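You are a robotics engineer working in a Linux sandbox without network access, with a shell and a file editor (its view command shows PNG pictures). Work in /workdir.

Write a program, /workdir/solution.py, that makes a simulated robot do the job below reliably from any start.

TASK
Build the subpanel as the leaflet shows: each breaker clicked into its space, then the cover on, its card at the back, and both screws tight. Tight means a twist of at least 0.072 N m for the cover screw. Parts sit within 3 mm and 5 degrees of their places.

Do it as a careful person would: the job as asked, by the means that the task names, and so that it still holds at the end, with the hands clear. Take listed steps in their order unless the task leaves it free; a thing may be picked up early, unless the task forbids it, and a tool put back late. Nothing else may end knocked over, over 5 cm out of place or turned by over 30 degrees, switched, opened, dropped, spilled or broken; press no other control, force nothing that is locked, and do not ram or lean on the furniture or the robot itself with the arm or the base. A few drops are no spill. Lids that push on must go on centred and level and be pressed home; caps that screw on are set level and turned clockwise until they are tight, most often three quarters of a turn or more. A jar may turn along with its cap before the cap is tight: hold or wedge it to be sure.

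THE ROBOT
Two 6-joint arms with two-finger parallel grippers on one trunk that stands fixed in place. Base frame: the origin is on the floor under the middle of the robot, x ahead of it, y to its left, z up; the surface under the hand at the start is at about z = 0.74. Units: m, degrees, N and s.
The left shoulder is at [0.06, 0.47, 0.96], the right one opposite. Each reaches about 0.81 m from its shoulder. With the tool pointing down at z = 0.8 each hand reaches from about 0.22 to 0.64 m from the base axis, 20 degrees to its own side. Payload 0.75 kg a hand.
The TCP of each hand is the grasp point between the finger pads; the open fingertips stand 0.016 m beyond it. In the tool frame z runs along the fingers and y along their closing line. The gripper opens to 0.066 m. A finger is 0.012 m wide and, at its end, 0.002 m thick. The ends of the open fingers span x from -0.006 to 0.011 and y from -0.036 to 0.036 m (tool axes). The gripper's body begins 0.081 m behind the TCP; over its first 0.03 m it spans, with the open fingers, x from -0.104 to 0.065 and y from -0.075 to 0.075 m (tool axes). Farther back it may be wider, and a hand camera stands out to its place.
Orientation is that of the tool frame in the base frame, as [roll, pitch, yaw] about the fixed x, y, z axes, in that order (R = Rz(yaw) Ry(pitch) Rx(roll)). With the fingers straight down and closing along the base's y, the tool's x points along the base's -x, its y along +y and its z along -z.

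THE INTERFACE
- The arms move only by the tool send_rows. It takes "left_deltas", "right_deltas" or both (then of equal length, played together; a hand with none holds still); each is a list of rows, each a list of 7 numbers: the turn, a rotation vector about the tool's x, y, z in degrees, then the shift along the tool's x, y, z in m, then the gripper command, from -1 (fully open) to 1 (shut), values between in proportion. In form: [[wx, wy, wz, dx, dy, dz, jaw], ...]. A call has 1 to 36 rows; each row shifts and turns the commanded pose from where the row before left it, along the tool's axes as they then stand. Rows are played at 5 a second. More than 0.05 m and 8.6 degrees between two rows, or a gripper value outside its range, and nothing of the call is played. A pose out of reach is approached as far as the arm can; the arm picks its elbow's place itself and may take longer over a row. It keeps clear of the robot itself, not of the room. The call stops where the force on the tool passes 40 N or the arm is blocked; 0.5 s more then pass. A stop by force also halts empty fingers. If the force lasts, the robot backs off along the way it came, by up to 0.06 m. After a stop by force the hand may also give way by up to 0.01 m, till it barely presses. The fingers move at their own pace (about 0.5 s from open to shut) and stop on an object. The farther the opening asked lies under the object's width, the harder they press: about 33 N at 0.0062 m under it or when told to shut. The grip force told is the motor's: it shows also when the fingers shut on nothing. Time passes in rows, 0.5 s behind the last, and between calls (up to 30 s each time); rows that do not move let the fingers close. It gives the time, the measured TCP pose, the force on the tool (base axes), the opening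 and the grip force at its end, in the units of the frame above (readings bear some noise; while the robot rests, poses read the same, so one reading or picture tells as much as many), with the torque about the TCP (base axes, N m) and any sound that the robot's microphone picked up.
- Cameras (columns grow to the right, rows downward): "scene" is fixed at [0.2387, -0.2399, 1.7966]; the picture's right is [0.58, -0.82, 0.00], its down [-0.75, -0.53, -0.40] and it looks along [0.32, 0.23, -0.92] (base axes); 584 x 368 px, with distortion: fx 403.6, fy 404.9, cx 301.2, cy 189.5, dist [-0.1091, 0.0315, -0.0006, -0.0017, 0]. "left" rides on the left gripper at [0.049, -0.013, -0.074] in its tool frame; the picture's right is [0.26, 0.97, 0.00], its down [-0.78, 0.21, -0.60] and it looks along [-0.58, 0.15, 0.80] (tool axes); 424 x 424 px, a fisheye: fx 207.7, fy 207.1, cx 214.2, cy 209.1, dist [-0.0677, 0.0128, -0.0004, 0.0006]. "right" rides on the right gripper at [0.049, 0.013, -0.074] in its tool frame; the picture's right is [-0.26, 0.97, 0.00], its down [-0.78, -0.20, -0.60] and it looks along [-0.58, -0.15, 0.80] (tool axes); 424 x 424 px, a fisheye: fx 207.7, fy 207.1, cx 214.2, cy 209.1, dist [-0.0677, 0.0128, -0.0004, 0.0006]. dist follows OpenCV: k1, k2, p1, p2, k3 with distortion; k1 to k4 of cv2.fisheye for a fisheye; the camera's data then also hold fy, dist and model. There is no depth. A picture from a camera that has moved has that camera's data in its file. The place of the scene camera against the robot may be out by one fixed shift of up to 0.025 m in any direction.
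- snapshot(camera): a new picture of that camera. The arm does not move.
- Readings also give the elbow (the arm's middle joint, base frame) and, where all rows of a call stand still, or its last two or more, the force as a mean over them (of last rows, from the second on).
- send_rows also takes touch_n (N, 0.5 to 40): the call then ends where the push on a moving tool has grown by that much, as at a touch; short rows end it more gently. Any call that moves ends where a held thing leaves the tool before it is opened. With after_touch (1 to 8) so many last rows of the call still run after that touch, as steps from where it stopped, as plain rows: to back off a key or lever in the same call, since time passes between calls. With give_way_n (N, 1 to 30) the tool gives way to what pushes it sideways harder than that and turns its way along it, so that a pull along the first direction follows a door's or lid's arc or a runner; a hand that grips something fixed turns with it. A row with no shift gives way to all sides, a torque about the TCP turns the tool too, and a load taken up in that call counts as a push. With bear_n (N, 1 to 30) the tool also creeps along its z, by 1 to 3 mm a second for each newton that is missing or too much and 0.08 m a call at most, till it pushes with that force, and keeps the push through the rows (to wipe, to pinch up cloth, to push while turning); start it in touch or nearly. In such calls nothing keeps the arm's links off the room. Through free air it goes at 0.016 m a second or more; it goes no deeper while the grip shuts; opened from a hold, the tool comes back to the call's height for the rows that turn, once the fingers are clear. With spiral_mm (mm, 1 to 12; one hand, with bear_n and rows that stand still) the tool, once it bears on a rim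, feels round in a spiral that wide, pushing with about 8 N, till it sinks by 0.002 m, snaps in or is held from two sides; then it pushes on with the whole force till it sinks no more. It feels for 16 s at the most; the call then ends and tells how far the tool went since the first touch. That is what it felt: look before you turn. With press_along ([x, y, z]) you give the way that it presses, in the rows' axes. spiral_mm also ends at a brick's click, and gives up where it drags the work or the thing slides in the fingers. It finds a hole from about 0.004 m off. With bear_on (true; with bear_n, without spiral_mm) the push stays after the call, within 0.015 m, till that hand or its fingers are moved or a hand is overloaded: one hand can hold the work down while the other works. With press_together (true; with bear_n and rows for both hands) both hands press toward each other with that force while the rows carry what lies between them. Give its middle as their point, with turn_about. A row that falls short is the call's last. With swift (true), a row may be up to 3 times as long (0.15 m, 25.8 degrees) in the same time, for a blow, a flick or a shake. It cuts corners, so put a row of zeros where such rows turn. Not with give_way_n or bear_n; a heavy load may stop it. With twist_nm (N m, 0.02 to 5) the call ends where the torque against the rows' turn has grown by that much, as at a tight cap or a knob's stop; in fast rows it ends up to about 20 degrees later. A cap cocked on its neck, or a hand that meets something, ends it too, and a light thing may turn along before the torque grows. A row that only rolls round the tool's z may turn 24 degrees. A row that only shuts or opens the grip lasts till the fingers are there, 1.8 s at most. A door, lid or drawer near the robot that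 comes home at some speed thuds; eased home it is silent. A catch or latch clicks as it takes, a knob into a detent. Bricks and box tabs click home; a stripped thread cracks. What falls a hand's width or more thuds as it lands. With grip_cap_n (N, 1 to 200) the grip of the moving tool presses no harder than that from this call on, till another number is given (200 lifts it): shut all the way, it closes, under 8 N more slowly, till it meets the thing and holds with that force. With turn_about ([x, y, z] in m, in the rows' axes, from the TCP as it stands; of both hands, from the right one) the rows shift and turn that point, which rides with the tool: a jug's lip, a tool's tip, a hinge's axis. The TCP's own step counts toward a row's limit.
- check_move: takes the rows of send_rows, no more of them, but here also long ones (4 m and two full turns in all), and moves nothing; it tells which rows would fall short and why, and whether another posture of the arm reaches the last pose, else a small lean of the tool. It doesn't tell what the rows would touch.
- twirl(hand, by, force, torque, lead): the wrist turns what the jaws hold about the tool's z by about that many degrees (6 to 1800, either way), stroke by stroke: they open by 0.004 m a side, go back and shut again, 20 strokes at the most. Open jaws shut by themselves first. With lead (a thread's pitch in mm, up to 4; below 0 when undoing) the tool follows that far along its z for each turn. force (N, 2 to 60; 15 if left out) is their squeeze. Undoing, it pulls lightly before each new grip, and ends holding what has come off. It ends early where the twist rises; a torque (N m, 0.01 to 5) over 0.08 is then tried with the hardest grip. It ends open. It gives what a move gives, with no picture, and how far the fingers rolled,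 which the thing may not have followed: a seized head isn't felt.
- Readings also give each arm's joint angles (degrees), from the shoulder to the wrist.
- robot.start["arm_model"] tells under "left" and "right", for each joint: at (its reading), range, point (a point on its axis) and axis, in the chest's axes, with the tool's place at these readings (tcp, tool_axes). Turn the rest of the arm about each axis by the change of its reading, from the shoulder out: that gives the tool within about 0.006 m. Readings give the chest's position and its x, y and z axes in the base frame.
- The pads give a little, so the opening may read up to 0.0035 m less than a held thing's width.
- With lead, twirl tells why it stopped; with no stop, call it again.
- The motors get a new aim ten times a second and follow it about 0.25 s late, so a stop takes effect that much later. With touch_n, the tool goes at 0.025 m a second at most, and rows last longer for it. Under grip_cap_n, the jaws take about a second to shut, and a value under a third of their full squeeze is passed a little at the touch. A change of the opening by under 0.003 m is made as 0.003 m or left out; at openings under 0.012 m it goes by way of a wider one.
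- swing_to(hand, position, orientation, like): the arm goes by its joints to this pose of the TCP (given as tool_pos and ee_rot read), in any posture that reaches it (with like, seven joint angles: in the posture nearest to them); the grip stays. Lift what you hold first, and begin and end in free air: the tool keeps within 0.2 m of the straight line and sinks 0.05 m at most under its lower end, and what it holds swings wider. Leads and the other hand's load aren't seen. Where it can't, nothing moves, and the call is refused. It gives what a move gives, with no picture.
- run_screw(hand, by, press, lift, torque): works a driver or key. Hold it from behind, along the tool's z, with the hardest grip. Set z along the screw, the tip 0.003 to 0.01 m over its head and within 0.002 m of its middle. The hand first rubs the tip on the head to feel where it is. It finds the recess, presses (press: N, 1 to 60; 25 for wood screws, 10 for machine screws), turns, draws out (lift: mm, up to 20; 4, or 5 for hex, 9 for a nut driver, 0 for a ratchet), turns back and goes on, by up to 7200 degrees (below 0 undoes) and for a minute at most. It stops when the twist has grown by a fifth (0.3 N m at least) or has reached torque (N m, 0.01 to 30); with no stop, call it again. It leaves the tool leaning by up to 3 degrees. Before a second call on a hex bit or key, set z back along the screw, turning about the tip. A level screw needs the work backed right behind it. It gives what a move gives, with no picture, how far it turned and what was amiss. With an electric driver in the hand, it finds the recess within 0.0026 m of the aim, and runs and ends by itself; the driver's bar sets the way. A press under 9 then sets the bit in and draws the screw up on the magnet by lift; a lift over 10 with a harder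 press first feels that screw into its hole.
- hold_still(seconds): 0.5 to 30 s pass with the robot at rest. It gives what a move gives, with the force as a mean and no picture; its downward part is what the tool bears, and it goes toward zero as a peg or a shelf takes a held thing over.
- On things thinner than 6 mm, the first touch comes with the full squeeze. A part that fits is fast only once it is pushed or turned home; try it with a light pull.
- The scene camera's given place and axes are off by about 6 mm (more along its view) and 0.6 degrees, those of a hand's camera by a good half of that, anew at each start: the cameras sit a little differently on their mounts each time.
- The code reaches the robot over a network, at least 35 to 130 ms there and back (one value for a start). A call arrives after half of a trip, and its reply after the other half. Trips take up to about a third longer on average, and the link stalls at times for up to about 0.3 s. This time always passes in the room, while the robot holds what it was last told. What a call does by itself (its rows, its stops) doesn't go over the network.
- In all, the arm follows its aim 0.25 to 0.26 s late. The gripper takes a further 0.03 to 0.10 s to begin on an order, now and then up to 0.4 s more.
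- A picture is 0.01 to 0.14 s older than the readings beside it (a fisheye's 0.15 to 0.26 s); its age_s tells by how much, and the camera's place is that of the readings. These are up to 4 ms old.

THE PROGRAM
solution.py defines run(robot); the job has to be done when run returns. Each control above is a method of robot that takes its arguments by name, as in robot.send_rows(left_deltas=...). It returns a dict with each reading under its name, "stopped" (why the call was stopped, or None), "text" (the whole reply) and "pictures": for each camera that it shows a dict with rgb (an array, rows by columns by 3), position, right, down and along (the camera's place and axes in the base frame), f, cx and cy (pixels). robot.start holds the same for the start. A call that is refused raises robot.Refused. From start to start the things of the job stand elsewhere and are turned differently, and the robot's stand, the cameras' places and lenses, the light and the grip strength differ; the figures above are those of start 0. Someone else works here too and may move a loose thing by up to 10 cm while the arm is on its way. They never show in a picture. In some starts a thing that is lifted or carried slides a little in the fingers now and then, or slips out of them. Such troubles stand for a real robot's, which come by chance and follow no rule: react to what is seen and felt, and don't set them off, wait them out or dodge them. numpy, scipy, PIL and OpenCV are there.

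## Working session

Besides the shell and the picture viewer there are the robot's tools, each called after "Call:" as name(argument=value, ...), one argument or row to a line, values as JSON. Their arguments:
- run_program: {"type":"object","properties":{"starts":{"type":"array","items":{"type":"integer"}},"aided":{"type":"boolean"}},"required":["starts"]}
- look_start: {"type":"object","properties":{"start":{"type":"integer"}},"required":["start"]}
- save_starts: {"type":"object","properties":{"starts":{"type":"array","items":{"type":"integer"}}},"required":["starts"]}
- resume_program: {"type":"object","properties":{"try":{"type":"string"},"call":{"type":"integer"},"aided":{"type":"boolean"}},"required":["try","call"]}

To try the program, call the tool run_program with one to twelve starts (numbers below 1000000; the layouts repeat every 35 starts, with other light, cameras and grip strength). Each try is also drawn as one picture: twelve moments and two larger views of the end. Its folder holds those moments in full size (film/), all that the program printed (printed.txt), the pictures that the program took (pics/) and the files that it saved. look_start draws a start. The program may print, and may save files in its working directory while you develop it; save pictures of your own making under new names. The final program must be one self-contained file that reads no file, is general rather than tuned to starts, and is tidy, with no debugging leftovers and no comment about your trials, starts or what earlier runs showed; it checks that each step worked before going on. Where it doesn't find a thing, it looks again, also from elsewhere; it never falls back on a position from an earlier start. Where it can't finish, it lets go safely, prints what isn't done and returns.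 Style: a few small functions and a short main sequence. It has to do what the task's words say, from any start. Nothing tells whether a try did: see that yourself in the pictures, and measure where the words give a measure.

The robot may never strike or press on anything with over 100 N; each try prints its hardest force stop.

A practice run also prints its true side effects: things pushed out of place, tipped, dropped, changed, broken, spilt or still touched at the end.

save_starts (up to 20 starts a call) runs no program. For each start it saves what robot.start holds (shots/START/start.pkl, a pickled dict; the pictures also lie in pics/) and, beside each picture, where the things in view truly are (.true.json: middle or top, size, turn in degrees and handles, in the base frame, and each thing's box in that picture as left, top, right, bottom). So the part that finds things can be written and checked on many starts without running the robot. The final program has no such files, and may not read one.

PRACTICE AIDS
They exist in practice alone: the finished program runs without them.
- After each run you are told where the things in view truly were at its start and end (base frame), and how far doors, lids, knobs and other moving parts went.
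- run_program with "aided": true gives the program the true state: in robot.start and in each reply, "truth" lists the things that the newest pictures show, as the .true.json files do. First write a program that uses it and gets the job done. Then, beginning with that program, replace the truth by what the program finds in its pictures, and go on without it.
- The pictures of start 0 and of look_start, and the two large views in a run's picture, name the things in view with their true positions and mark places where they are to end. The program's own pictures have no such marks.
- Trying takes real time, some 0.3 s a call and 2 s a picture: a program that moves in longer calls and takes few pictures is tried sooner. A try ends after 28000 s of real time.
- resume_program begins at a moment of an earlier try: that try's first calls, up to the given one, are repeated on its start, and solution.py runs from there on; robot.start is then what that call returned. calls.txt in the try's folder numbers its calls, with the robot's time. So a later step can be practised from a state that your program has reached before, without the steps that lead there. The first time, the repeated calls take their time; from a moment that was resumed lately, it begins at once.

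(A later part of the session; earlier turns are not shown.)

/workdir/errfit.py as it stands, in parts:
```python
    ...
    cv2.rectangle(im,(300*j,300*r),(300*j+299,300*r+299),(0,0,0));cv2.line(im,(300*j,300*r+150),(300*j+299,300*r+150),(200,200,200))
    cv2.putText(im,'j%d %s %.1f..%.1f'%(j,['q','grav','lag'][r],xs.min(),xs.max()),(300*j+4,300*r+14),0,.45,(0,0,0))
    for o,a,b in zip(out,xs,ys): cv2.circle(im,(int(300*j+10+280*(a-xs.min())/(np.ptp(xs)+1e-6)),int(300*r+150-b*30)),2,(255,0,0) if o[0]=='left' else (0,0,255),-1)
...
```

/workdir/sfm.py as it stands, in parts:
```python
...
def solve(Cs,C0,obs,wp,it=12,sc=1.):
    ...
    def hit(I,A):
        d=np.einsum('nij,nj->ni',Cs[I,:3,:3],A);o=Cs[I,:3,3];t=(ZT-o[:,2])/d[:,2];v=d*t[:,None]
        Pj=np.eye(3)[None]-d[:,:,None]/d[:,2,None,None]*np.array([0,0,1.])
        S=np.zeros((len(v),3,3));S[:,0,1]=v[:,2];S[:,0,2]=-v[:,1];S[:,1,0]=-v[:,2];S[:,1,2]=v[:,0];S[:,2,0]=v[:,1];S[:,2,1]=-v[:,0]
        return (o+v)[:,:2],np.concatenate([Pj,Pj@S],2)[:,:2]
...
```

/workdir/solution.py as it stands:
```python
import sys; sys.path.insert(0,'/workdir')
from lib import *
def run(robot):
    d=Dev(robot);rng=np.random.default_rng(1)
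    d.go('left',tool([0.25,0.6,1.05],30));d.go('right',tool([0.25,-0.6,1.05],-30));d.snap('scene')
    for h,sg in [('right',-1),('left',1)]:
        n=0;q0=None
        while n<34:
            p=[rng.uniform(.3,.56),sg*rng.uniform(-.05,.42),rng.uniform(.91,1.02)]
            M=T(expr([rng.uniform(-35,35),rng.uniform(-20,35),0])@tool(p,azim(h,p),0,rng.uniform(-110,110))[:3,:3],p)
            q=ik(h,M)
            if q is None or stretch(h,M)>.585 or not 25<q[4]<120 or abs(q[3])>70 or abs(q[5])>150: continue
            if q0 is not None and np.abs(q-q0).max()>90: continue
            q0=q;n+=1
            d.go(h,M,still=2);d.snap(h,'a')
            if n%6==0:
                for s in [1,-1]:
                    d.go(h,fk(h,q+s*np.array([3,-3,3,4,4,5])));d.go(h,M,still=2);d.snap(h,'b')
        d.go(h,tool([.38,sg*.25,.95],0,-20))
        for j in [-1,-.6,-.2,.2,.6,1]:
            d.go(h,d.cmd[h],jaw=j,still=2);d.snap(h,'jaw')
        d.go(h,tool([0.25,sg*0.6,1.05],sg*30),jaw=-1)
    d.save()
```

View /workdir/v/a.png

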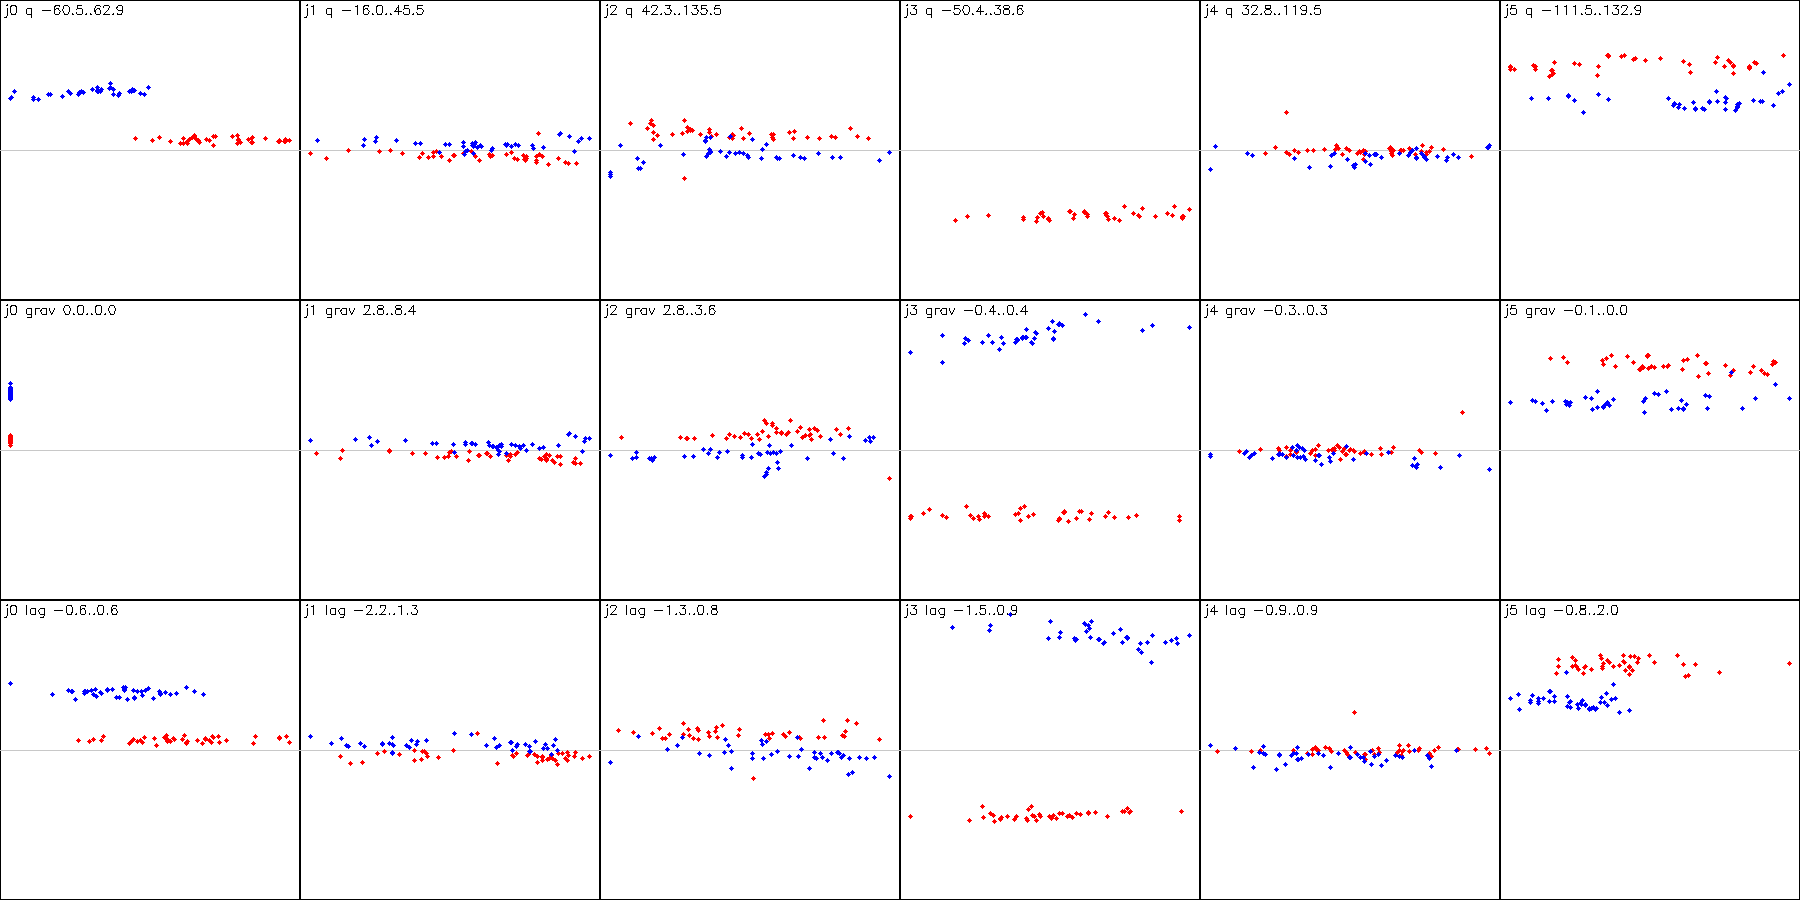

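```bash
cd /workdir
mkdir -p src; cat > src/a_geom.py <<'E'
import itertools

import cv2
import numpy as np
from scipy.spatial.transform import Rotation

inv, norm = np.linalg.inv, np.linalg.norm
X, Y, Z = np.eye(3)
BENCH = 0.74
HANDS = ("left", "right")


# ---------------------------------------------------------------- frames

def rot(axis, degrees):
    x, y, z = axis
    c, s = np.cos(np.radians(degrees)), np.sin(np.radians(degrees))
    cross = np.array([[0, -z, y], [z, 0, -x], [-y, x, 0]])
    return np.eye(3) + s * cross + (1 - c) * cross @ cross


def turn(vector):
    """The rotation for a rotation vector in degrees."""
    angle = norm(vector)
    return rot(np.asarray(vector) / angle, angle) if angle > 1e-9 else np.eye(3)


def rotvec(R):
    return Rotation.from_matrix(R[:3, :3]).as_rotvec(degrees=True)


def frame(R=np.eye(3), p=(0, 0, 0)):
    M = np.eye(4)
    M[:3, :3], M[:3, 3] = R, p
    return M


def shift(x, y, z):
    return frame(p=(x, y, z))


def apply(M, points):
    return np.asarray(points) @ M[:3, :3].T + M[:3, 3]


def unit(v):
    return v / norm(v, axis=-1, keepdims=True)


def wrap(degrees):
    return (degrees + 180) % 360 - 180


def heading(v):
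    return np.degrees(np.arctan2(v[1], v[0]))


def gap(A, B):
    """Shift (m) and turn (degrees) that take frame A to frame B, in base axes."""
    return np.r_[B[:3, 3] - A[:3, 3], rotvec(B[:3, :3] @ A[:3, :3].T)]


def nudged(M, step):
    return frame(turn(step[3:]) @ M[:3, :3], M[:3, 3] + step[:3])


# ---------------------------------------------------------------- arm kinematics

SHOULDER = {"left": np.array([0.06, 0.47, 0.96]), "right": np.array([0.06, -0.47, 0.96])}
UPPER, FORE, WRIST = np.array([0.0595, 0, 0.3]), 0.3, 0.1997
DOWN = np.diag([-1.0, 1.0, -1.0])


def links(hand, q):
    """Elbow, wrist and tool frame for six joint angles."""
    R = rot(Z, q[0]) @ rot(Y, q[1])
    elbow = SHOULDER[hand] + R @ UPPER
    R = R @ rot(Y, q[2])
    wrist = elbow + FORE * R[:, 2]
    R = R @ rot(Z, q[3]) @ rot(Y, q[4]) @ rot(Z, q[5])
    return elbow, wrist, frame(R, wrist + WRIST * R[:, 2])


def forward(hand, q):
    return links(hand, q)[2]


def stretch(hand, M):
    return norm(M[:3, 3] - WRIST * M[:3, 2] - SHOULDER[hand])


def inverse(hand, M):
    """Joint angles for a tool frame, elbow up and wrist bent downward."""
    w = M[:3, 3] - WRIST * M[:3, 2] - SHOULDER[hand]
    upper, offset = norm(UPPER), np.arctan2(UPPER[0], UPPER[2])
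    bend = np.arccos(np.clip((w @ w - upper ** 2 - FORE ** 2) / (2 * upper * FORE), -1, 1))
    lift = np.arctan2(norm(w[:2]), w[2]) - np.arctan2(FORE * np.sin(bend), upper + FORE * np.cos(bend))
    q = np.array([heading(w), np.degrees(lift - offset), np.degrees(bend + offset)])
    R = (rot(Z, q[0]) @ rot(Y, q[1] + q[2])).T @ M[:3, :3]
    return np.r_[q, heading(R[:, 2]), np.degrees(np.arccos(np.clip(R[2, 2], -1, 1))),
                 heading([-R[2, 0], R[2, 1]])]


def pointing(hand, p, lean=0, side=0, roll=0):
    """A tool frame at p that points down, leaning away from the shoulder and sideways."""
    away = heading(np.asarray(p) - SHOULDER[hand])
    return frame(rot(Z, away) @ rot(Y, -lean) @ rot(X, side) @ DOWN @ rot(Z, roll), p)


# ---------------------------------------------------------------- pictures

class View:
    """A hand camera's picture with the camera's frame (x right, y down, z along the view)."""

    def __init__(self, picture, hand, q, opening):
        self.rgb, self.hand, self.q, self.opening = picture["rgb"], hand, q, opening
        self.focal = np.array([picture["f"], picture["fy"]])
        self.centre = np.array([picture["cx"], picture["cy"]])
        self.dist = picture["dist"]
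        self.camera = self.tool = None

    def bent(self, angle):
        k, a2 = self.dist, angle * angle
        return 1 + a2 * (k[0] + a2 * (k[1] + a2 * (k[2] + a2 * k[3])))

    def pixels(self, points):
        c = (points - self.camera[:3, 3]) @ self.camera[:3, :3]
        r = np.hypot(c[..., 0], c[..., 1]) + 1e-12
        angle = np.arctan2(r, c[..., 2])
        scale = angle * self.bent(np.minimum(angle, 1.5)) / r
        return c[..., :2] * scale[..., None] * self.focal + self.centre

    def rays(self, pixels):
        xy = (pixels - self.centre) / self.focal
        r = angle = norm(xy, axis=-1, keepdims=True) + 1e-12
        for _ in range(8):
            angle = r / self.bent(angle)
        return np.concatenate([xy / r * np.sin(angle), np.cos(angle)], -1) @ self.camera[:3, :3].T

    def on_plane(self, pixels, height):
        d = self.rays(pixels)
        return self.camera[:3, 3] + d * (height - self.camera[2, 3]) / np.minimum(d[..., 2:], -1e-3)


def camera_frame(picture):
    axes = np.array([picture["right"], picture["down"], picture["along"]]).T
    return frame(Rotation.from_matrix(axes).as_matrix(), picture["position"])


def sample(image, pixels, method=cv2.INTER_LINEAR):
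    uv = np.asarray(pixels, np.float32)
    values = cv2.remap(image, uv.reshape(-1, uv.shape[-2] if uv.ndim > 2 else 1, 2), None, method)
    return values.reshape(uv.shape[:-1] + image.shape[2:])


def grid(x0, x1, y0, y1, cell, height=BENCH):
    x, y = np.meshgrid(np.arange(x0, x1, cell), np.arange(y0, y1, cell), indexing="ij")
    return np.stack([x, y, np.full_like(x, height)], -1)

E
cat > src/c_calib.py <<'E'

# ---------------------------------------------------------------- calibration on the bench's grain

AREA = (0.22, 0.90, -0.72, 0.62)


def wooden(rgb):
    r, g, b = np.moveaxis(cv2.GaussianBlur(rgb, (0, 0), 1.0).astype(np.float32) + 1, -1, 0)
    return (r > 1.2 * b) & (g > 1.1 * b) & (r < 1.6 * g) & (r > 35)


def grain(view, cell):
    """The bench as this view shows it from above: fine contrast, and where that is bare wood."""
    points = grid(*AREA, cell).astype(np.float32)
    uv = view.pixels(points)
    rgb = sample(view.rgb, uv, cv2.INTER_CUBIC)
    away = points - view.camera[:3, 3]
    near = np.hypot(away[..., 0], away[..., 1]) < -1.5 * away[..., 2]
    wood = cv2.morphologyEx(wooden(rgb).astype(np.uint8), cv2.MORPH_CLOSE, np.ones((5, 5)))
    wood &= near & (norm(uv - view.centre, axis=-1) < 203)
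    wood = cv2.erode(wood, np.ones((7, 7))).astype(np.float32)
    grey = np.log(rgb.sum(-1, dtype=np.float32) + 20)
    smooth = cv2.GaussianBlur(grey * wood, (0, 0), 4) / (cv2.GaussianBlur(wood, (0, 0), 4) + 1e-3)
    return (cv2.GaussianBlur(grey, (0, 0), 0.8) - smooth) * wood, wood


def matched_patches(first, second, reach, step, half=18):
    """Yields a patch's cell in the first map, its cell in the second and the match's weight."""
    edge = half + reach
    both = cv2.blur(first[1] * second[1], (2 * half, 2 * half))
    for i, j in np.argwhere(both[edge:-edge:step, edge:-edge:step] > 0.8) * step + edge:
        score = cv2.matchTemplate(second[0][i - edge:i + edge + 1, j - edge:j + edge + 1],
                                  first[0][i - half:i + half + 1, j - half:j + half + 1],
                                  cv2.TM_CCORR_NORMED)
        a, b = np.unravel_index(score.argmax(), score.shape)
        if score[a, b] < 0.6 or min(a, b) == 0 or max(a, b) == 2 * reach:
            continue
        n = score[a - 1:a + 2, b - 1:b + 2].astype(float)
        mixed = (n[0, 2] + n[2, 0] - n[2, 2] - n[0, 0]) / 4
        bend = np.array([[2 * n[1, 1] - n[2, 1] - n[0, 1], mixed], [mixed, 2 * n[1, 1] - n[1, 2] - n[1, 0]]])
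        sharp, axes = np.linalg.eigh(bend)
        if sharp[0] > 1e-4:
            fine = np.linalg.solve(bend, [n[2, 1] - n[0, 1], n[1, 2] - n[1, 0]]) / 2
            if norm(fine) < 2:
                yield (i, j), fine + (i + a - reach, j + b - reach), (axes * np.sqrt(sharp / 0.1)).T


def grain_matches(views, cell, reach, step):
    """Pairs of rays, in their cameras' axes, that meet on the bench."""
    maps = [grain(view, cell) for view in views]
    found = []
    for i, j in itertools.combinations(range(len(views)), 2):
        for a, b, weight in matched_patches(maps[i], maps[j], reach, step):
            ends = [np.array([AREA[0] + u * cell, AREA[2] + v * cell, BENCH]) for u, v in (a, b)]
            found.append((i, j, apply(inv(views[i].camera), ends[0]), apply(inv(views[j].camera), ends[1]),
                          weight / cell))
    return [np.array(column) for column in zip(*found)]


def bench_hits(cameras, rays):
    """Where rays meet the bench, and how that moves with a camera's shift and turn."""
    d = np.einsum("nij,nj->ni", cameras[:, :3, :3], rays)
    v = d * ((BENCH - cameras[:, 2, 3]) / d[:, 2])[:, None]
    slide = np.eye(3) - d[:, :, None] / d[:, 2, None, None] * Z
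    swing = np.radians(np.cross(np.eye(3), v[:, None, :]).transpose(0, 2, 1))
    return (cameras[:, :3, 3] + v)[:, :2], np.concatenate([slide, slide @ swing], 2)[:, :2]


def posed(view, mount, error):
    """Sets a view's frames from six joint offsets and the mount's shift and turn."""
    view.tool = forward(view.hand, view.q + error[:6])
    view.camera = view.tool @ nudged(mount, error[6:])
    return view.camera


def fit_errors(views, mounts, errors, matches, spread):
    """Refines both arms' errors; each view may also stray a little on its own."""
    first, second, rays1, rays2, weight = matches
    count = 24 + 6 * len(views)
    expected = np.r_[np.tile([3.0] * 6 + [0.003] * 3 + [0.4] * 3, 2),
                     np.tile([0.0003] * 3 + [0.08] * 3, len(views))]
    x = np.r_[errors["left"], errors["right"], np.zeros(count - 24)]
    for tolerance in spread * np.array([10, 7, 5, 3, 2, 1.5, 1, 1, 1]):
        cameras, chain = [], np.zeros((len(views), 6, count))
        for n, view in enumerate(views):
            at = 12 * HANDS.index(view.hand)
            camera = posed(view, mounts[view.hand], x[at:at + 12])
            for k, step in enumerate(np.eye(12) * 1e-4):
                chain[n, :, at + k] = gap(camera, posed(view, mounts[view.hand], x[at:at + 12] + step)) * 1e4
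            chain[n, :, 24 + 6 * n:30 + 6 * n] = np.eye(6)
            cameras.append(nudged(camera, x[24 + 6 * n:30 + 6 * n]))
        cameras = np.array(cameras)
        (p1, move1), (p2, move2) = bench_hits(cameras[first], rays1), bench_hits(cameras[second], rays2)
        miss = np.einsum("nij,nj->ni", weight, p1 - p2)
        trust = 1 / (1 + (miss ** 2).sum(1) / tolerance ** 2) / tolerance
        J = (weight @ (move1 @ chain[first] - move2 @ chain[second]) * trust[:, None, None]).reshape(-1, count)
        x -= np.linalg.solve(J.T @ J + np.diag(expected ** -2.0),
                             J.T @ (miss * trust[:, None]).ravel() + x / expected ** 2)
    errors.update(left=x[:12], right=x[12:24])
    agreeing = norm(miss, axis=1) < 2 * spread
    return np.bincount(np.r_[first[agreeing], second[agreeing]], minlength=len(views))


def calibrate(views, mounts, errors):
    """Finds the joint offsets and camera mounts; returns each view's count of agreeing matches."""
    for cell, reach, step, spread in ((0.002, 24, 16, 1), (0.002, 8, 16, 0.5), (0.00125, 4, 24, 0.4)):
        for view in views:
            posed(view, mounts[view.hand], errors[view.hand])
        support = fit_errors(views, mounts, errors, grain_matches(views, cell, reach, step), spread)
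    for view in views:
        posed(view, mounts[view.hand], errors[view.hand])
    return support

E
cat > build.py <<'E'
import glob,sys
src=''.join(open(f).read() for f in sorted(glob.glob('/workdir/src/*.py')))
open('/workdir/S.py','w').write(src)
E
python3 build.py; cat > t_cal.py <<'E'
import pickle,time,sys
from S import *
np.set_printoptions(precision=2,suppress=True,linewidth=170)
def tpose(r,h): return frame(Rotation.from_euler('xyz',r[h+'_ee_rot'],degrees=True).as_matrix(),r[h+'_tool_pos'])
def load(run,s):
    st=pickle.load(open(f'shots/{s}/start.pkl','rb'))
    mounts={h:inv(tpose(st,h))@camera_frame(st['pictures'][h]) for h in HANDS}
    V=[]
    for x in pickle.load(open(run+'/log.pkl','rb')):
        if x[0]=='snap' and x[1]!='scene':
            h=x[1];p=x[2]['pictures'][h];v=View(p,h,inverse(h,camera_frame(p)@inv(mounts[h])),x[3][h+'_width']);v.tag=x[4];V.append(v)
    return V,mounts
if __name__=='__main__':
  for s in [0,1,2]:
    V,mounts=load(f'runs/006_start{s}',s);print(mounts['left'][:3].ravel()*1000) 
    A=[v for v in V if v.tag=='a'];E=[]
    for k in range(3):
        t=time.time();err={h:np.zeros(12) for h in HANDS};sup=calibrate(A[k::3],mounts,err);E.append(err)
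        print(time.time()-t,sup.min(),sup.mean())
        for h in HANDS: print(h,err[h]*np.r_[[1]*6,[1e3]*3,[1]*3])
    for h,sg in (('left',1),('right',-1)):
        for M in [pointing(h,[.45,sg*.1,.8]),pointing(h,[.45,sg*.3,.76],40,0,90)]:
            q=inverse(h,M);g=np.array([gap(M,forward(h,q+e[h][:6])) for e in E]);print('   tcp spread',g.std(0)*[1e3,1e3,1e3,1,1,1])
    err={h:np.mean([e[h] for e in E],0) for h in HANDS}
    for v in V: posed(v,mounts[v.hand],err[v.hand])
    pickle.dump((V,mounts,err),open(f'runs/006_start{s}/views.pkl','wb'))
E
python3 t_cal.py
```

```text
[ 254.83 -775.51 -577.62   48.87  966.99  204.4   152.19  -11.94    0.04 -597.34  801.99  -73.95]
12.040516138076782 231 728.6086956521739
left [ 0.18 -0.03  0.07  1.19  0.89  0.75  0.53 -0.23  0.01 -0.16  0.08  0.01]
right [ 0.26 -0.09  0.05  1.24 -1.41 -2.31 -1.13 -0.36  0.46 -0.04 -0.33 -0.04]
10.709706783294678 95 503.9130434782609
left [ 0.15 -0.01  0.08  1.22  0.86  0.85  0.76 -0.2  -0.27 -0.15  0.07  0.02]
right [ 0.26 -0.11 -0.02  1.23 -1.35 -2.24 -1.01 -0.46  0.71 -0.07 -0.32 -0.04]
9.911732912063599 369 625.9090909090909
left [ 0.21 -0.04  0.07  1.15  0.87  0.83  0.85 -0.39  0.36 -0.21  0.07  0.02]
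right [ 0.28 -0.01 -0.13  1.19 -1.3  -2.26 -1.3  -0.45  0.01 -0.02 -0.3  -0.04]
   tcp spread [0.15 0.09 0.15 0.03 0.01 0.06]
   tcp spread [0.17 0.18 0.13 0.04 0.01 0.06]
   tcp spread [0.1  0.12 0.2  0.02 0.01 0.03]
   tcp spread [0.48 0.29 0.22 0.05 0.08 0.03]
[ 256.29 -775.91 -576.44   49.15  966.6   205.98  152.49  -12.51    0.41 -596.27  802.78  -74.34]
10.796658515930176 231 583.8260869565217
left [ 2.    0.05  0.07 -6.25 -0.18 -0.18 -1.56  3.58 -0.56 -0.13 -0.04 -0.05]
right [ 0.52 -0.09  0.36 -2.21  0.06  1.76  0.99 -0.51  2.53  0.14 -0.32  0.04]
7.933591842651367 94 368.8695652173913
left [ 1.98  0.2  -0.26 -6.2   0.12 -0.25 -1.44  3.82  0.44 -0.16 -0.19 -0.06]
right [ 0.5  -0.15  0.37 -2.26  0.11  1.75  1.11 -0.65  2.68  0.13 -0.31  0.05]
8.634122610092163 184 463.09090909090907
left [ 2.04  0.01  0.03 -6.2  -0.11 -0.18 -1.36  3.91  0.62 -0.07 -0.21 -0.06]
right [ 0.47 -0.01  0.2  -2.26  0.19  1.7   0.71 -0.41  2.41  0.14 -0.3   0.04]
   tcp spread [0.18 0.25 0.23 0.05 0.05 0.01]
   tcp spread [1.07 0.54 0.36 0.09 0.18 0.01]
   tcp spread [0.25 0.14 0.24 0.03 0.02 0.01]
   tcp spread [0.56 0.11 0.22 0.02 0.09 0.02]
[ 255.79 -775.88 -576.7    48.08  966.73  205.94  151.71  -13.08    1.06 -596.32  802.75  -73.99]
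8.770293712615967 188 522.4347826086956
left [ 1.17 -0.19  0.67 -0.17  3.61  2.06 -4.64  0.13  7.25  0.08 -0.03  0.05]
right [ 0.07 -0.   -0.01  2.67 -0.81 -2.24 -2.61 -2.08  1.85 -0.09 -0.35 -0.02]
7.999605417251587 89 385.5652173913044
left [ 1.   -0.03  0.58 -0.21  3.57  1.98 -4.59  0.35  7.22  0.03 -0.08  0.05]
right [ 0.11 -0.12  0.15  2.58 -0.82 -2.12 -2.76 -2.19  2.31 -0.06 -0.34 -0.02]
7.974755764007568 288 420.09090909090907
left [ 1.19 -0.2   0.75 -0.12  3.57  2.05 -4.79  0.56  7.04  0.03 -0.11  0.05]
right [ 0.07  0.2  -0.26  2.56 -0.67 -2.24 -3.14 -2.27  1.26 -0.1  -0.32 -0.02]
   tcp spread [0.46 0.76 0.43 0.03 0.02 0.04]
   tcp spread [0.28 0.63 0.37 0.03 0.05 0.04]
   tcp spread [0.38 0.14 0.44 0.06 0.01 0.04]
   tcp spread [0.94 0.32 0.17 0.01 0.1  0.04]
```

```bash
cd /workdir; cat > dv.py <<'E'
import pickle
from S import *
np.set_printoptions(precision=4,suppress=True,linewidth=170)
def views(s): return pickle.load(open(f'runs/006_start{s}/views.pkl','rb'))[0]
def zoom(v,pts,half,sc,segs=(),gamma=1.):
    c=np.round(v.pixels(np.asarray(pts,float).reshape(-1,3)).mean(0)).astype(int)
    im=cv2.warpAffine(v.rgb,np.array([[sc,0,(half-c[0])*sc],[0,sc,(half-c[1])*sc]],float),(2*half*sc,2*half*sc),flags=cv2.INTER_CUBIC)
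    im=(255*(im/255.)**gamma).astype(np.uint8)
    for a,b in segs:
        uv=(v.pixels(np.linspace(a,b,12))-c+half)*sc
        cv2.polylines(im,[np.round(uv*16).astype(np.int32)],False,(0,255,0),1,cv2.LINE_AA,4)
    return im
def rect(v,M,x0,x1,y0,y1,res,gamma=1.,tick=.01):
    x,y=np.meshgrid(np.arange(x0,x1,res),np.arange(y1,y0,-res))
    im=sample(v.rgb,v.pixels(apply(M,np.stack([x,y,0*x],-1))),cv2.INTER_CUBIC)
    im=(255*(im/255.)**gamma).astype(np.uint8)
    if tick:
      for a in np.arange(np.ceil(x0/tick)*tick,x1,tick):
        for b in np.arange(np.ceil(y0/tick)*tick,y1,tick):
            cv2.circle(im,(round((a-x0)/res),round((y1-b)/res)),2 if abs(a)<1e-6 or abs(b)<1e-6 else 1,(0,255,0),-1)
    return im
def sheet(ims,c,out='v/a.png'):
    H=max(i.shape[0] for i in ims);W=max(i.shape[1] for i in ims)
    ims=[cv2.copyMakeBorder(i,0,H-i.shape[0]+2,0,W-i.shape[1]+2,0) for i in ims]
    while len(ims)%c: ims.append(np.zeros_like(ims[0]))
    cv2.imwrite(out,np.vstack([np.hstack(ims[i:i+c]) for i in range(0,len(ims),c)])[...,::-1])
E
python3 - <<'E'
from dv import *
ims=[]
for s in [0,1,2]:
  V=[v for v in views(s) if v.tag=='jaw']
  for v in [V[2],V[5],V[8],V[11]]:
    segs=[]
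    for sg in (1,-1):
        y=sg*v.opening/2;P=apply(v.tool,[[-.006,y,.016],[.006,y,.016],[.006,y+sg*.002,.016],[.006,y,0.],[-.006,y,0]])
        segs+=[(P[0],P[1]),(P[1],P[2]),(P[1],P[3]),(P[3],P[4])]
    ims.append(zoom(v,apply(v.tool,[0,0,.005]),48,4,segs,.6))
sheet(ims,4)
E
```

```text
(no output)
```

View /workdir/v/a.png

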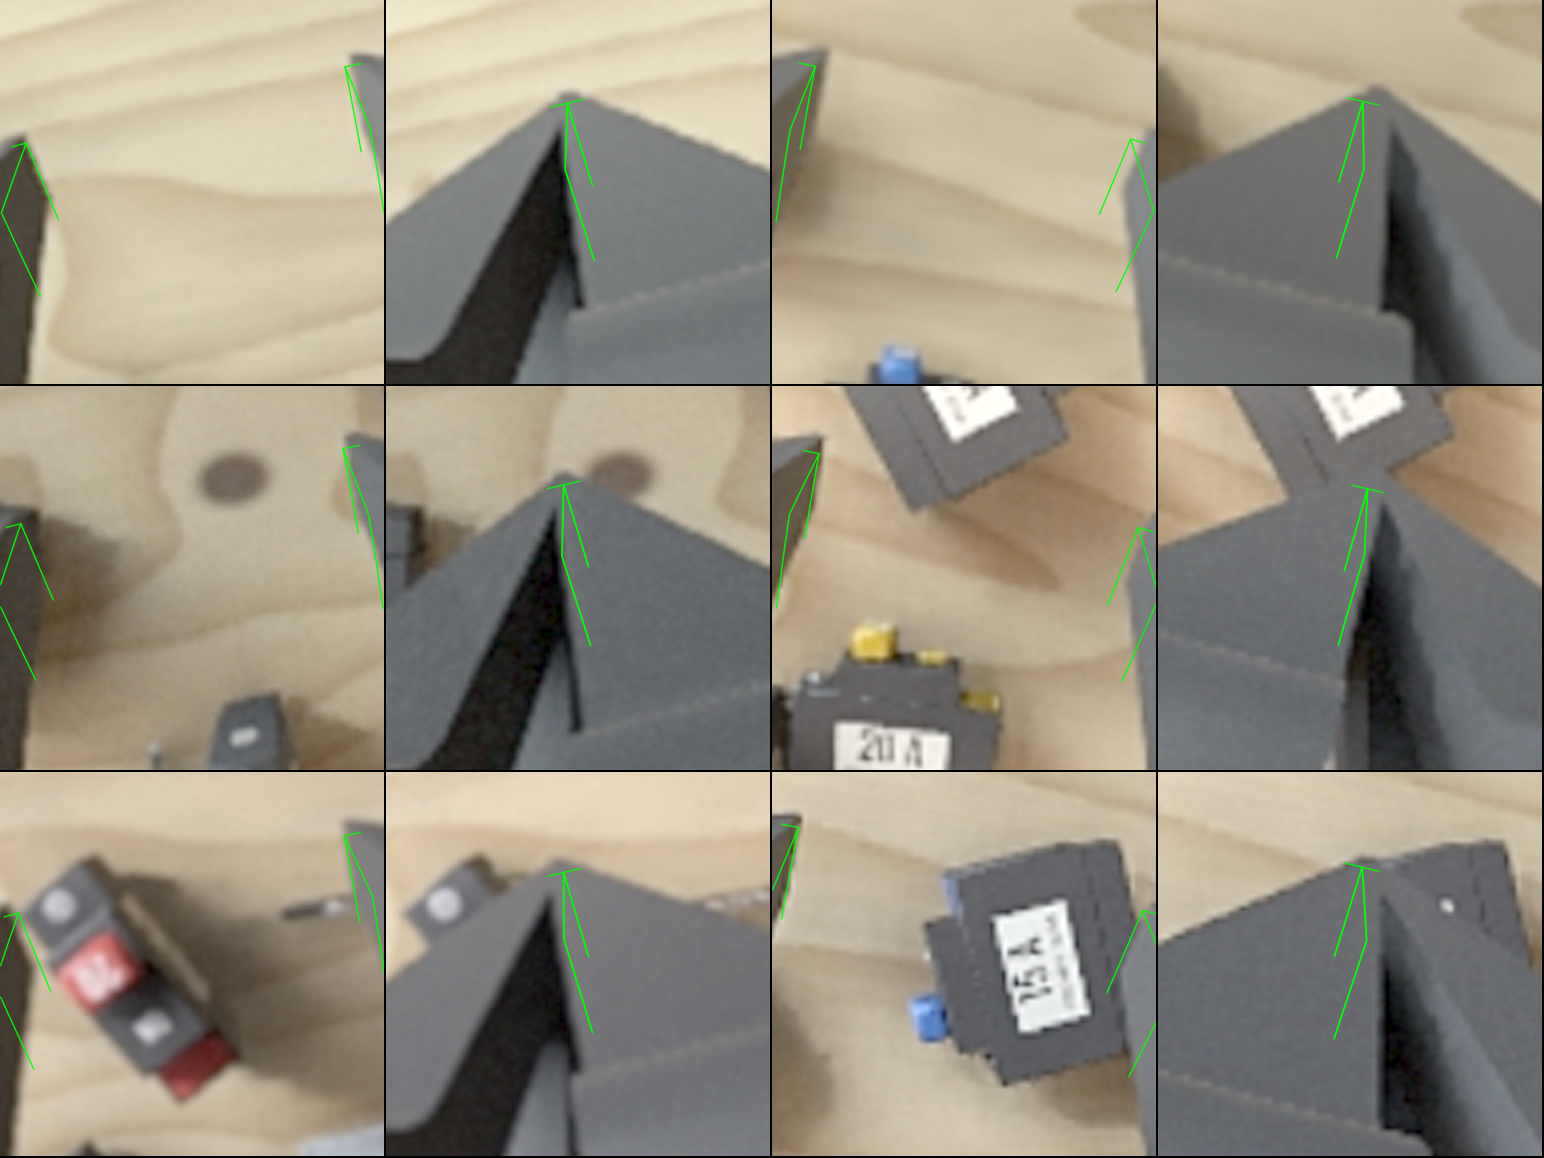

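```bash
cd /workdir; cat > t_lag.py <<'E'
from dv import *
from t_cal import tpose
def load(h,q):
    e,w,M=links(h,q);s=SHOULDER[h];R1=rot(Z,q[0]);R3=R1@rot(Y,q[1]+q[2]);R4=R3@rot(Z,q[3])
    ax=[Z,R1[:,1],R1[:,1],R3[:,2],R4[:,1],M[:3,2]];pt=[s,s,e,w,w,w]
    ms=[(.8,s+(e-s)*.7,2),(.75,e+(w-e)*.55,3),(.75,w+M[:3,:3]@[-.012,0,.075],6)]
    return np.array([sum(np.cross(c-pt[j],[0,0,-9.8*m])@ax[j] for m,c,k in ms if j<k) for j in range(6)])
D=[]
for s in range(3):
    prev={}
    for x in pickle.load(open(f'runs/006_start{s}/log.pkl','rb')):
        if x[0]=='send': r=x[2]
        if x[0]=='cmd':
            h=x[1];M=x[2];qc=inverse(h,M);q=inverse(h,tpose(r,h))
            if h in prev and norm(gap(M,prev[h]))>1e-6:
                d=qc-inverse(h,nudged(M,gap(M,prev[h])*.15));D.append((s,h,qc-q,load(h,q),d))
            prev[h]=M
im=np.full((1000,1800,3),255,np.uint8)
for j in range(6):
  for r,h in enumerate(HANDS):
    S_=[o for o in D if o[1]==h and abs(o[4][j])>.5]
    xs=np.array([o[3][j] for o in S_]);ys=np.array([o[2][j] for o in S_]);sg=np.sign([o[4][j] for o in S_])
    A=np.c_[xs*0+1,xs,sg,sg*abs(xs)];c=np.linalg.lstsq(A,ys,rcond=None)[0];print(h,j,c.round(3),(A@c-ys).std().round(2),[ (A@c-ys)[[o[0]==s for o in S_]].mean().round(2) for s in range(3)])
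    cv2.rectangle(im,(300*j,500*r),(300*j+299,500*r+499),(0,0,0));cv2.line(im,(300*j,500*r+250),(300*j+299,500*r+250),(200,200,200))
    cv2.putText(im,'j%d %s %.1f..%.1f'%(j,h,xs.min(),xs.max()),(300*j+4,500*r+14),0,.45,(0,0,0))
    for o,a,b,g in zip(S_,xs,ys,sg): cv2.circle(im,(int(300*j+10+280*(a-xs.min())/(np.ptp(xs)+1e-6)+(o[0]*40 if j==0 else 0)),int(500*r+250-b*100)),2,(255,o[0]*100,0) if g>0 else (0,o[0]*100,255),-1)
cv2.imwrite('v/a.png',cv2.resize(im,None,fx=.75,fy=.75,interpolation=cv2.INTER_AREA))
E
python3 t_lag.py
```

```text
left 0 [-0.19  0.    0.11  0.  ] 0.2 [np.float64(0.03), np.float64(-0.06), np.float64(0.03)]
right 0 [0.17 0.   0.04 0.  ] 0.25 [np.float64(-0.04), np.float64(-0.01), np.float64(0.05)]
left 1 [ 0.36 -0.13  0.81  0.03] 0.23 [np.float64(0.06), np.float64(0.02), np.float64(-0.08)]
right 1 [ 0.49 -0.11  0.6   0.05] 0.3 [np.float64(0.05), np.float64(-0.03), np.float64(-0.03)]
left 2 [ 0.32 -0.11  0.    0.09] 0.43 [np.float64(-0.04), np.float64(-0.1), np.float64(0.14)]
right 2 [-0.13 -0.04  0.97 -0.15] 0.29 [np.float64(0.02), np.float64(-0.01), np.float64(-0.01)]
left 3 [0.33 0.28 0.15 0.12] 0.34 [np.float64(-0.13), np.float64(0.2), np.float64(-0.07)]
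right 3 [-0.24  0.23  0.33 -0.55] 0.41 [np.float64(0.08), np.float64(0.06), np.float64(-0.14)]
left 4 [-0.08  0.27  0.31  0.41] 0.31 [np.float64(0.04), np.float64(0.08), np.float64(-0.12)]
right 4 [ 0.02 -0.21  0.22  0.86] 0.27 [np.float64(0.07), np.float64(-0.07), np.float64(-0.0)]
left 5 [-0.27 -2.19  0.12  2.9 ] 0.31 [np.float64(0.03), np.float64(-0.1), np.float64(0.06)]
right 5 [ 0.2   3.49  0.19 -1.48] 0.39 [np.float64(-0.03), np.float64(-0.1), np.float64(0.14)]
```

View /workdir/v/a.png

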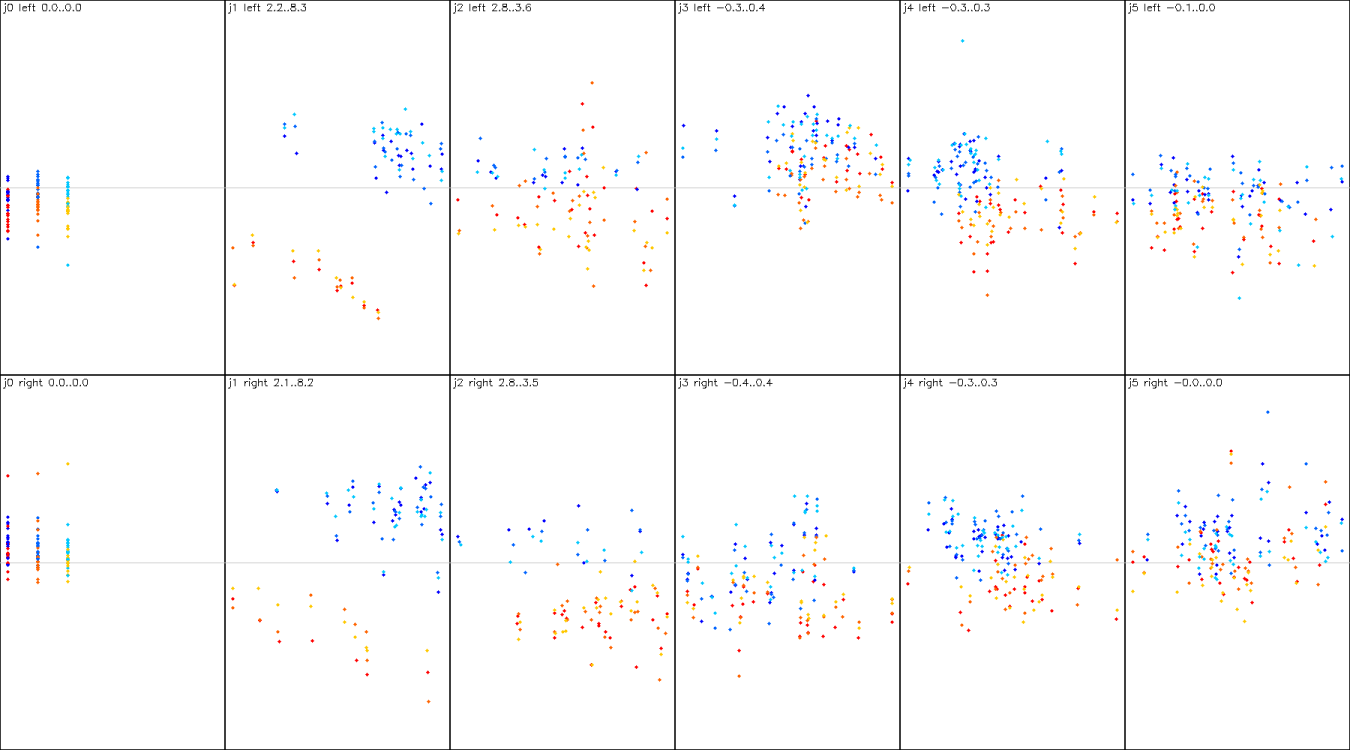

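```bash
cd /workdir; cat > src/b_arm.py <<'E'

# ---------------------------------------------------------------- arm control

OPEN = 0.066


def read_pose(reply, hand):
    angles = Rotation.from_euler("xyz", reply[hand + "_ee_rot"], degrees=True)
    return frame(angles.as_matrix(), reply[hand + "_tool_pos"])


class Arm:
    """One arm. `tool` is its true tool frame; `aim` is the motors' command, in their own readings."""

    def __init__(self, robot, hand):
        self.robot, self.hand, self.jaw = robot, hand, -1.0
        self.aim = read_pose(robot.start, hand)
        self.mount = inv(self.aim) @ camera_frame(robot.start["pictures"][hand])
        self.error = np.zeros(12)
        self.take(robot.start)

    def take(self, reply):
        self.reply = reply
        self.q = inverse(self.hand, read_pose(reply, self.hand))
        self.opening = reply[self.hand + "_width"]
        self.force = np.array(reply[self.hand + "_contact_force"])
        return reply

    @property
    def tool(self):
        return forward(self.hand, self.q + self.error[:6])

    def joints_for(self, M):
        return inverse(self.hand, M) - self.error[:6]

    def swing(self, q):
        M = forward(self.hand, q)
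        angles = Rotation.from_matrix(M[:3, :3]).as_euler("xyz", degrees=True)
        mirror = [-1, 1, 1, 1, -1, 1, -1] if self.hand == "left" else 1
        self.take(self.robot.swing_to(hand=self.hand, position=M[:3, 3].tolist(), orientation=angles.tolist(),
                                      like=(np.insert(q, 2, 0) * mirror).tolist()))
        self.aim = M

    def play(self, joint_aims, **options):
        """Sends one row for each set of joint angles."""
        rows = []
        for q in joint_aims:
            M = forward(self.hand, q)
            step = inv(self.aim) @ M
            rows.append(np.r_[rotvec(step), step[:3, 3], self.jaw].tolist())
            self.aim = M
        while rows:
            self.take(self.robot.send_rows(**{self.hand + "_deltas": rows[:36]}, **options))
            rows = rows[36:]

    def look(self):
        picture = self.robot.snapshot(camera=self.hand)["pictures"][self.hand]
        q = inverse(self.hand, camera_frame(picture) @ inv(self.mount))
        view = View(picture, self.hand, q, self.opening)
        posed(view, self.mount, self.error)
        return view

E
python3 build.py
cat > solution.py <<'E'
import sys; sys.path.insert(0,'/workdir')
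from S import *
import pickle
def run(robot):
    L,R=Arm(robot,'left'),Arm(robot,'right');D=[];V=[]
    def to(a,M,look=True,tag=''):
        q=a.joints_for(M)
        try: a.swing(q)
        except robot.Refused as e: print('refused',str(e)[:150]);return
        D.append(('sw',a.hand,q,a.q,a.reply));a.play([q]);D.append(('st',a.hand,q,a.q,a.reply))
        if look: v=a.look();v.tag=tag;V.append(v)
    import json
    V0,m,err=pickle.load(open('/workdir/runs/006_start0/views.pkl','rb'))
    L.error,R.error=err['left'],err['right']
    to(L,pointing('left',[.3,.5,1.0]),0)
    for a,M in [(R,pointing('right',[.45,-.15,.88])),(R,pointing('right',[.35,-.35,.85],30,20)),(L,pointing('left',[.4,.2,.86],0,-30))]:
        if a is L: to(R,pointing('right',[.3,-.5,1.0]),0)
        to(a,M,0);q=a.joints_for(M)
        for k in list(range(1,9))+list(range(7,-11,-1))+list(range(-9,5)):
            qc=q+k*.25*np.array([.5,1,-.7,1,1,1]);a.play([qc]);D.append(('stair',a.hand,qc,a.q,a.reply))
    # close-ups
    def closeup(a,p,dist,le,si,ro,tag):
        M=pointing(a.hand,p,le,si,ro);C=M@a.mount
        look=unit(C[:3,2]-.45*C[:3,1]);M[:3,3]+=np.array(p)-look*dist-C[:3,3]
        if stretch(a.hand,M)>.6 or M[2,3]<.815: print('skip',tag,le,si,ro,stretch(a.hand,M),M[2,3]);return
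        to(a,M,1,tag)
    for le,si,ro in [(0,0,0),(-20,0,0),(25,0,0),(0,25,0),(0,-25,0),(0,0,90),(0,0,-90),(-25,0,140)]:
        closeup(L,[.415,.16,.765],.16,le,si,ro,'lie')
    for le,si,ro in [(20,0,0),(30,20,0),(30,-20,0)]:
        closeup(L,[.70,.25,.75],.19,le,si,ro,'cover')
    to(L,pointing('left',[.4,.3,1.0]),0)
    to(L,frame(DOWN,[.33,.1,.88]),0)
    for w in (-1,1):
        L.jaw=w;L.play([inverse('left',L.aim)]*3)
        for p,le,si,ro in [([.33,-.03,.93],45,0,0),([.27,.0,.9],30,0,-20)]:
            to(R,pointing('right',p,le,si,ro),1,'hand');V[-1].other=L.tool;V[-1].ow=L.opening
    L.jaw=-1;to(L,frame(DOWN@rot(Z,80),[.33,.1,.88]),0);L.play([inverse('left',L.aim)]*3)
    to(R,pointing('right',[.33,-.03,.9],45,0,0),1,'hand');V[-1].other=L.tool;V[-1].ow=L.opening
    to(L,pointing('left',[.3,.5,1.0]),0)
    to(R,pointing('right',[.45,-.2,.95]),0)
    for y,le,si in [(-.17,25,0),(-.1,35,0),(-.05,40,0),(-.17,25,-25),(-.17,35,25)]:
        to(R,pointing('right',[.585,y,.86],le,si,-20),1,'box')
    to(R,pointing('right',[.53,-.39,.92]),0)
    for le,si,ro in [(0,0,0),(25,0,0),(0,25,0),(0,-25,0),(10,0,90),(10,0,-90)]:
        closeup(R,[.529,-.392,.81],.15,le,si,ro,'stand')
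    to(R,pointing('right',[.62,-.42,.88],10),0)
    for le,si,ro in [(15,0,0),(25,0,0),(20,15,0)]:
        to(R,pointing('right',[.695,-.45,.80],le+10,si,ro),1,'screw')
    to(R,pointing('right',[.62,-.42,.92],10),0)
    pickle.dump((D,V),open('log.pkl','wb'))
E
```

```text
(no output)
```

Call:
run_program(
  starts=[0],
)

```text
start 0: the program ran to its end; ended at 224 s after 239 calls; force stops 0; side effects: none; picture: runs/007_start0/film.png
truly, at the start (base frame, m): panel cover middle [0.714, 0.253, 0.756], turned -107.0 degrees; double breaker middle [0.686, -0.311, 0.765], turned -64.0 degrees; single breaker middle [0.526, 0.136, 0.752], turned 10.0 degrees; single breaker middle [0.524, -0.308, 0.752], turned -4.0 degrees; single breaker middle [0.415, 0.16, 0.752], turned -102.0 degrees; single breaker middle [0.529, -0.392, 0.782], turned -98.0 degrees; single breaker middle [0.532, 0.278, 0.752], turned -2.0 degrees; single breaker middle [0.549, -0.47, 0.752], turned 169.0 degrees; panel screwdriver middle [0.465, -0.1, 0.755], turned -112.0 degrees; subpanel box middle [0.62, -0.1, 0.777], turned -90.0 degrees
truly, at the end (base frame, m): panel cover middle [0.714, 0.253, 0.756], turned -107.0 degrees; double breaker middle [0.686, -0.311, 0.765], turned -64.0 degrees; single breaker middle [0.526, 0.136, 0.752], turned 10.0 degrees; single breaker middle [0.524, -0.308, 0.752], turned -4.0 degrees; single breaker middle [0.415, 0.16, 0.752], turned -102.0 degrees; single breaker middle [0.529, -0.392, 0.782], turned -98.0 degrees; single breaker middle [0.532, 0.278, 0.752], turned -2.0 degrees; single breaker middle [0.549, -0.47, 0.752], turned 169.0 degrees; cover screw middle [0.743, -0.447, 0.743], turned -167.0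 degrees; cover screw middle [0.61, -0.345, 0.743], turned 0.0 degrees; cover screw holder middle [0.65, -0.43, 0.749], turned -90.0 degrees; subpanel box middle [0.605, -0.108, 0.777], turned -95.0 degrees; leaflet middle [0.873, -0.149, 0.873], turned -88.0 degrees; cable staple box middle [0.92, -0.62, 0.755], turned -98.0 degrees; panel screwdriver middle [0.465, -0.1, 0.755], turned -112.0 degrees
```

```bash
cd /workdir; python3 - <<'E'
from dv import *
D,V=pickle.load(open('runs/007_start0/log.pkl','rb'))
st=[d for d in D if d[0]=='stair'];im=np.full((750,1500,3),255,np.uint8)
for r in range(3):
    S_=st[r*40:r*40+40];qc=np.array([d[2] for d in S_]);q=np.array([d[3] for d in S_]);c=qc[15]
    for j in range(6):
        P=np.c_[250*j+125+(qc[:,j]-c[j])*45,250*r+125-(q[:,j]-c[j])*45].astype(np.int32)
        cv2.rectangle(im,(250*j,250*r),(250*j+249,250*r+249),(0,0,0));cv2.line(im,(250*j,250*r+250),(250*j+250,250*r),(200,200,200))
        cv2.polylines(im,[P],False,(255,0,0))
        for p in P: cv2.circle(im,tuple(map(int,p)),2,(0,0,255),-1)
    lag=qc-q;print(c.round(0),'up',lag[[6,7,38,39]].mean(0).round(2),'dn',lag[20:26].mean(0).round(2))
cv2.imwrite('v/b.png',im)
print(np.array([b[3]-a[3] for a,b in zip(D,D[1:]) if a[0]=='sw']).std(0))
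print([ (i,v.tag) for i,v in enumerate(V)])
sheet([(255*(v.rgb/255.)**.7).astype(np.uint8)[::-1,::-1] for v in V if v.tag in('hand','box','screw','cover')],4)
E
```

```text
[39. 35. 74. -1. 73.  2.] up [ 0.24 -0.27 -0.91  0.13  0.38  0.27] dn [-0.15 -2.57  0.03 -0.17 -0.26 -0.17]
[  5.   0. 145.  68.  31. -81.] up [ 0.19  0.   -0.69  0.27  0.32 -0.09] dn [-0.16 -1.31  0.1   0.2  -0.02 -0.44]
[-26.  28.  95. -33.  67.  27.] up [ 0.19 -0.12 -0.85  0.02  0.45  0.31] dn [-0.09 -2.3  -0.17 -0.4  -0.06 -0.2 ]
[0.0624 0.0884 0.1523 0.2878 0.1848 0.3139]
[(0, 'lie'), (1, 'lie'), (2, 'lie'), (3, 'lie'), (4, 'lie'), (5, 'lie'), (6, 'lie'), (7, 'lie'), (8, 'cover'), (9, 'cover'), (10, 'cover'), (11, 'hand'), (12, 'hand'), (13, 'hand'), (14, 'hand'), (15, 'hand'), (16, 'box'), (17, 'box'), (18, 'box'), (19, 'box'), (20, 'box'), (21, 'stand'), (22, 'stand'), (23, 'stand'), (24, 'stand'), (25, 'stand'), (26, 'stand'), (27, 'screw'), (28, 'screw'), (29, 'screw')]
```

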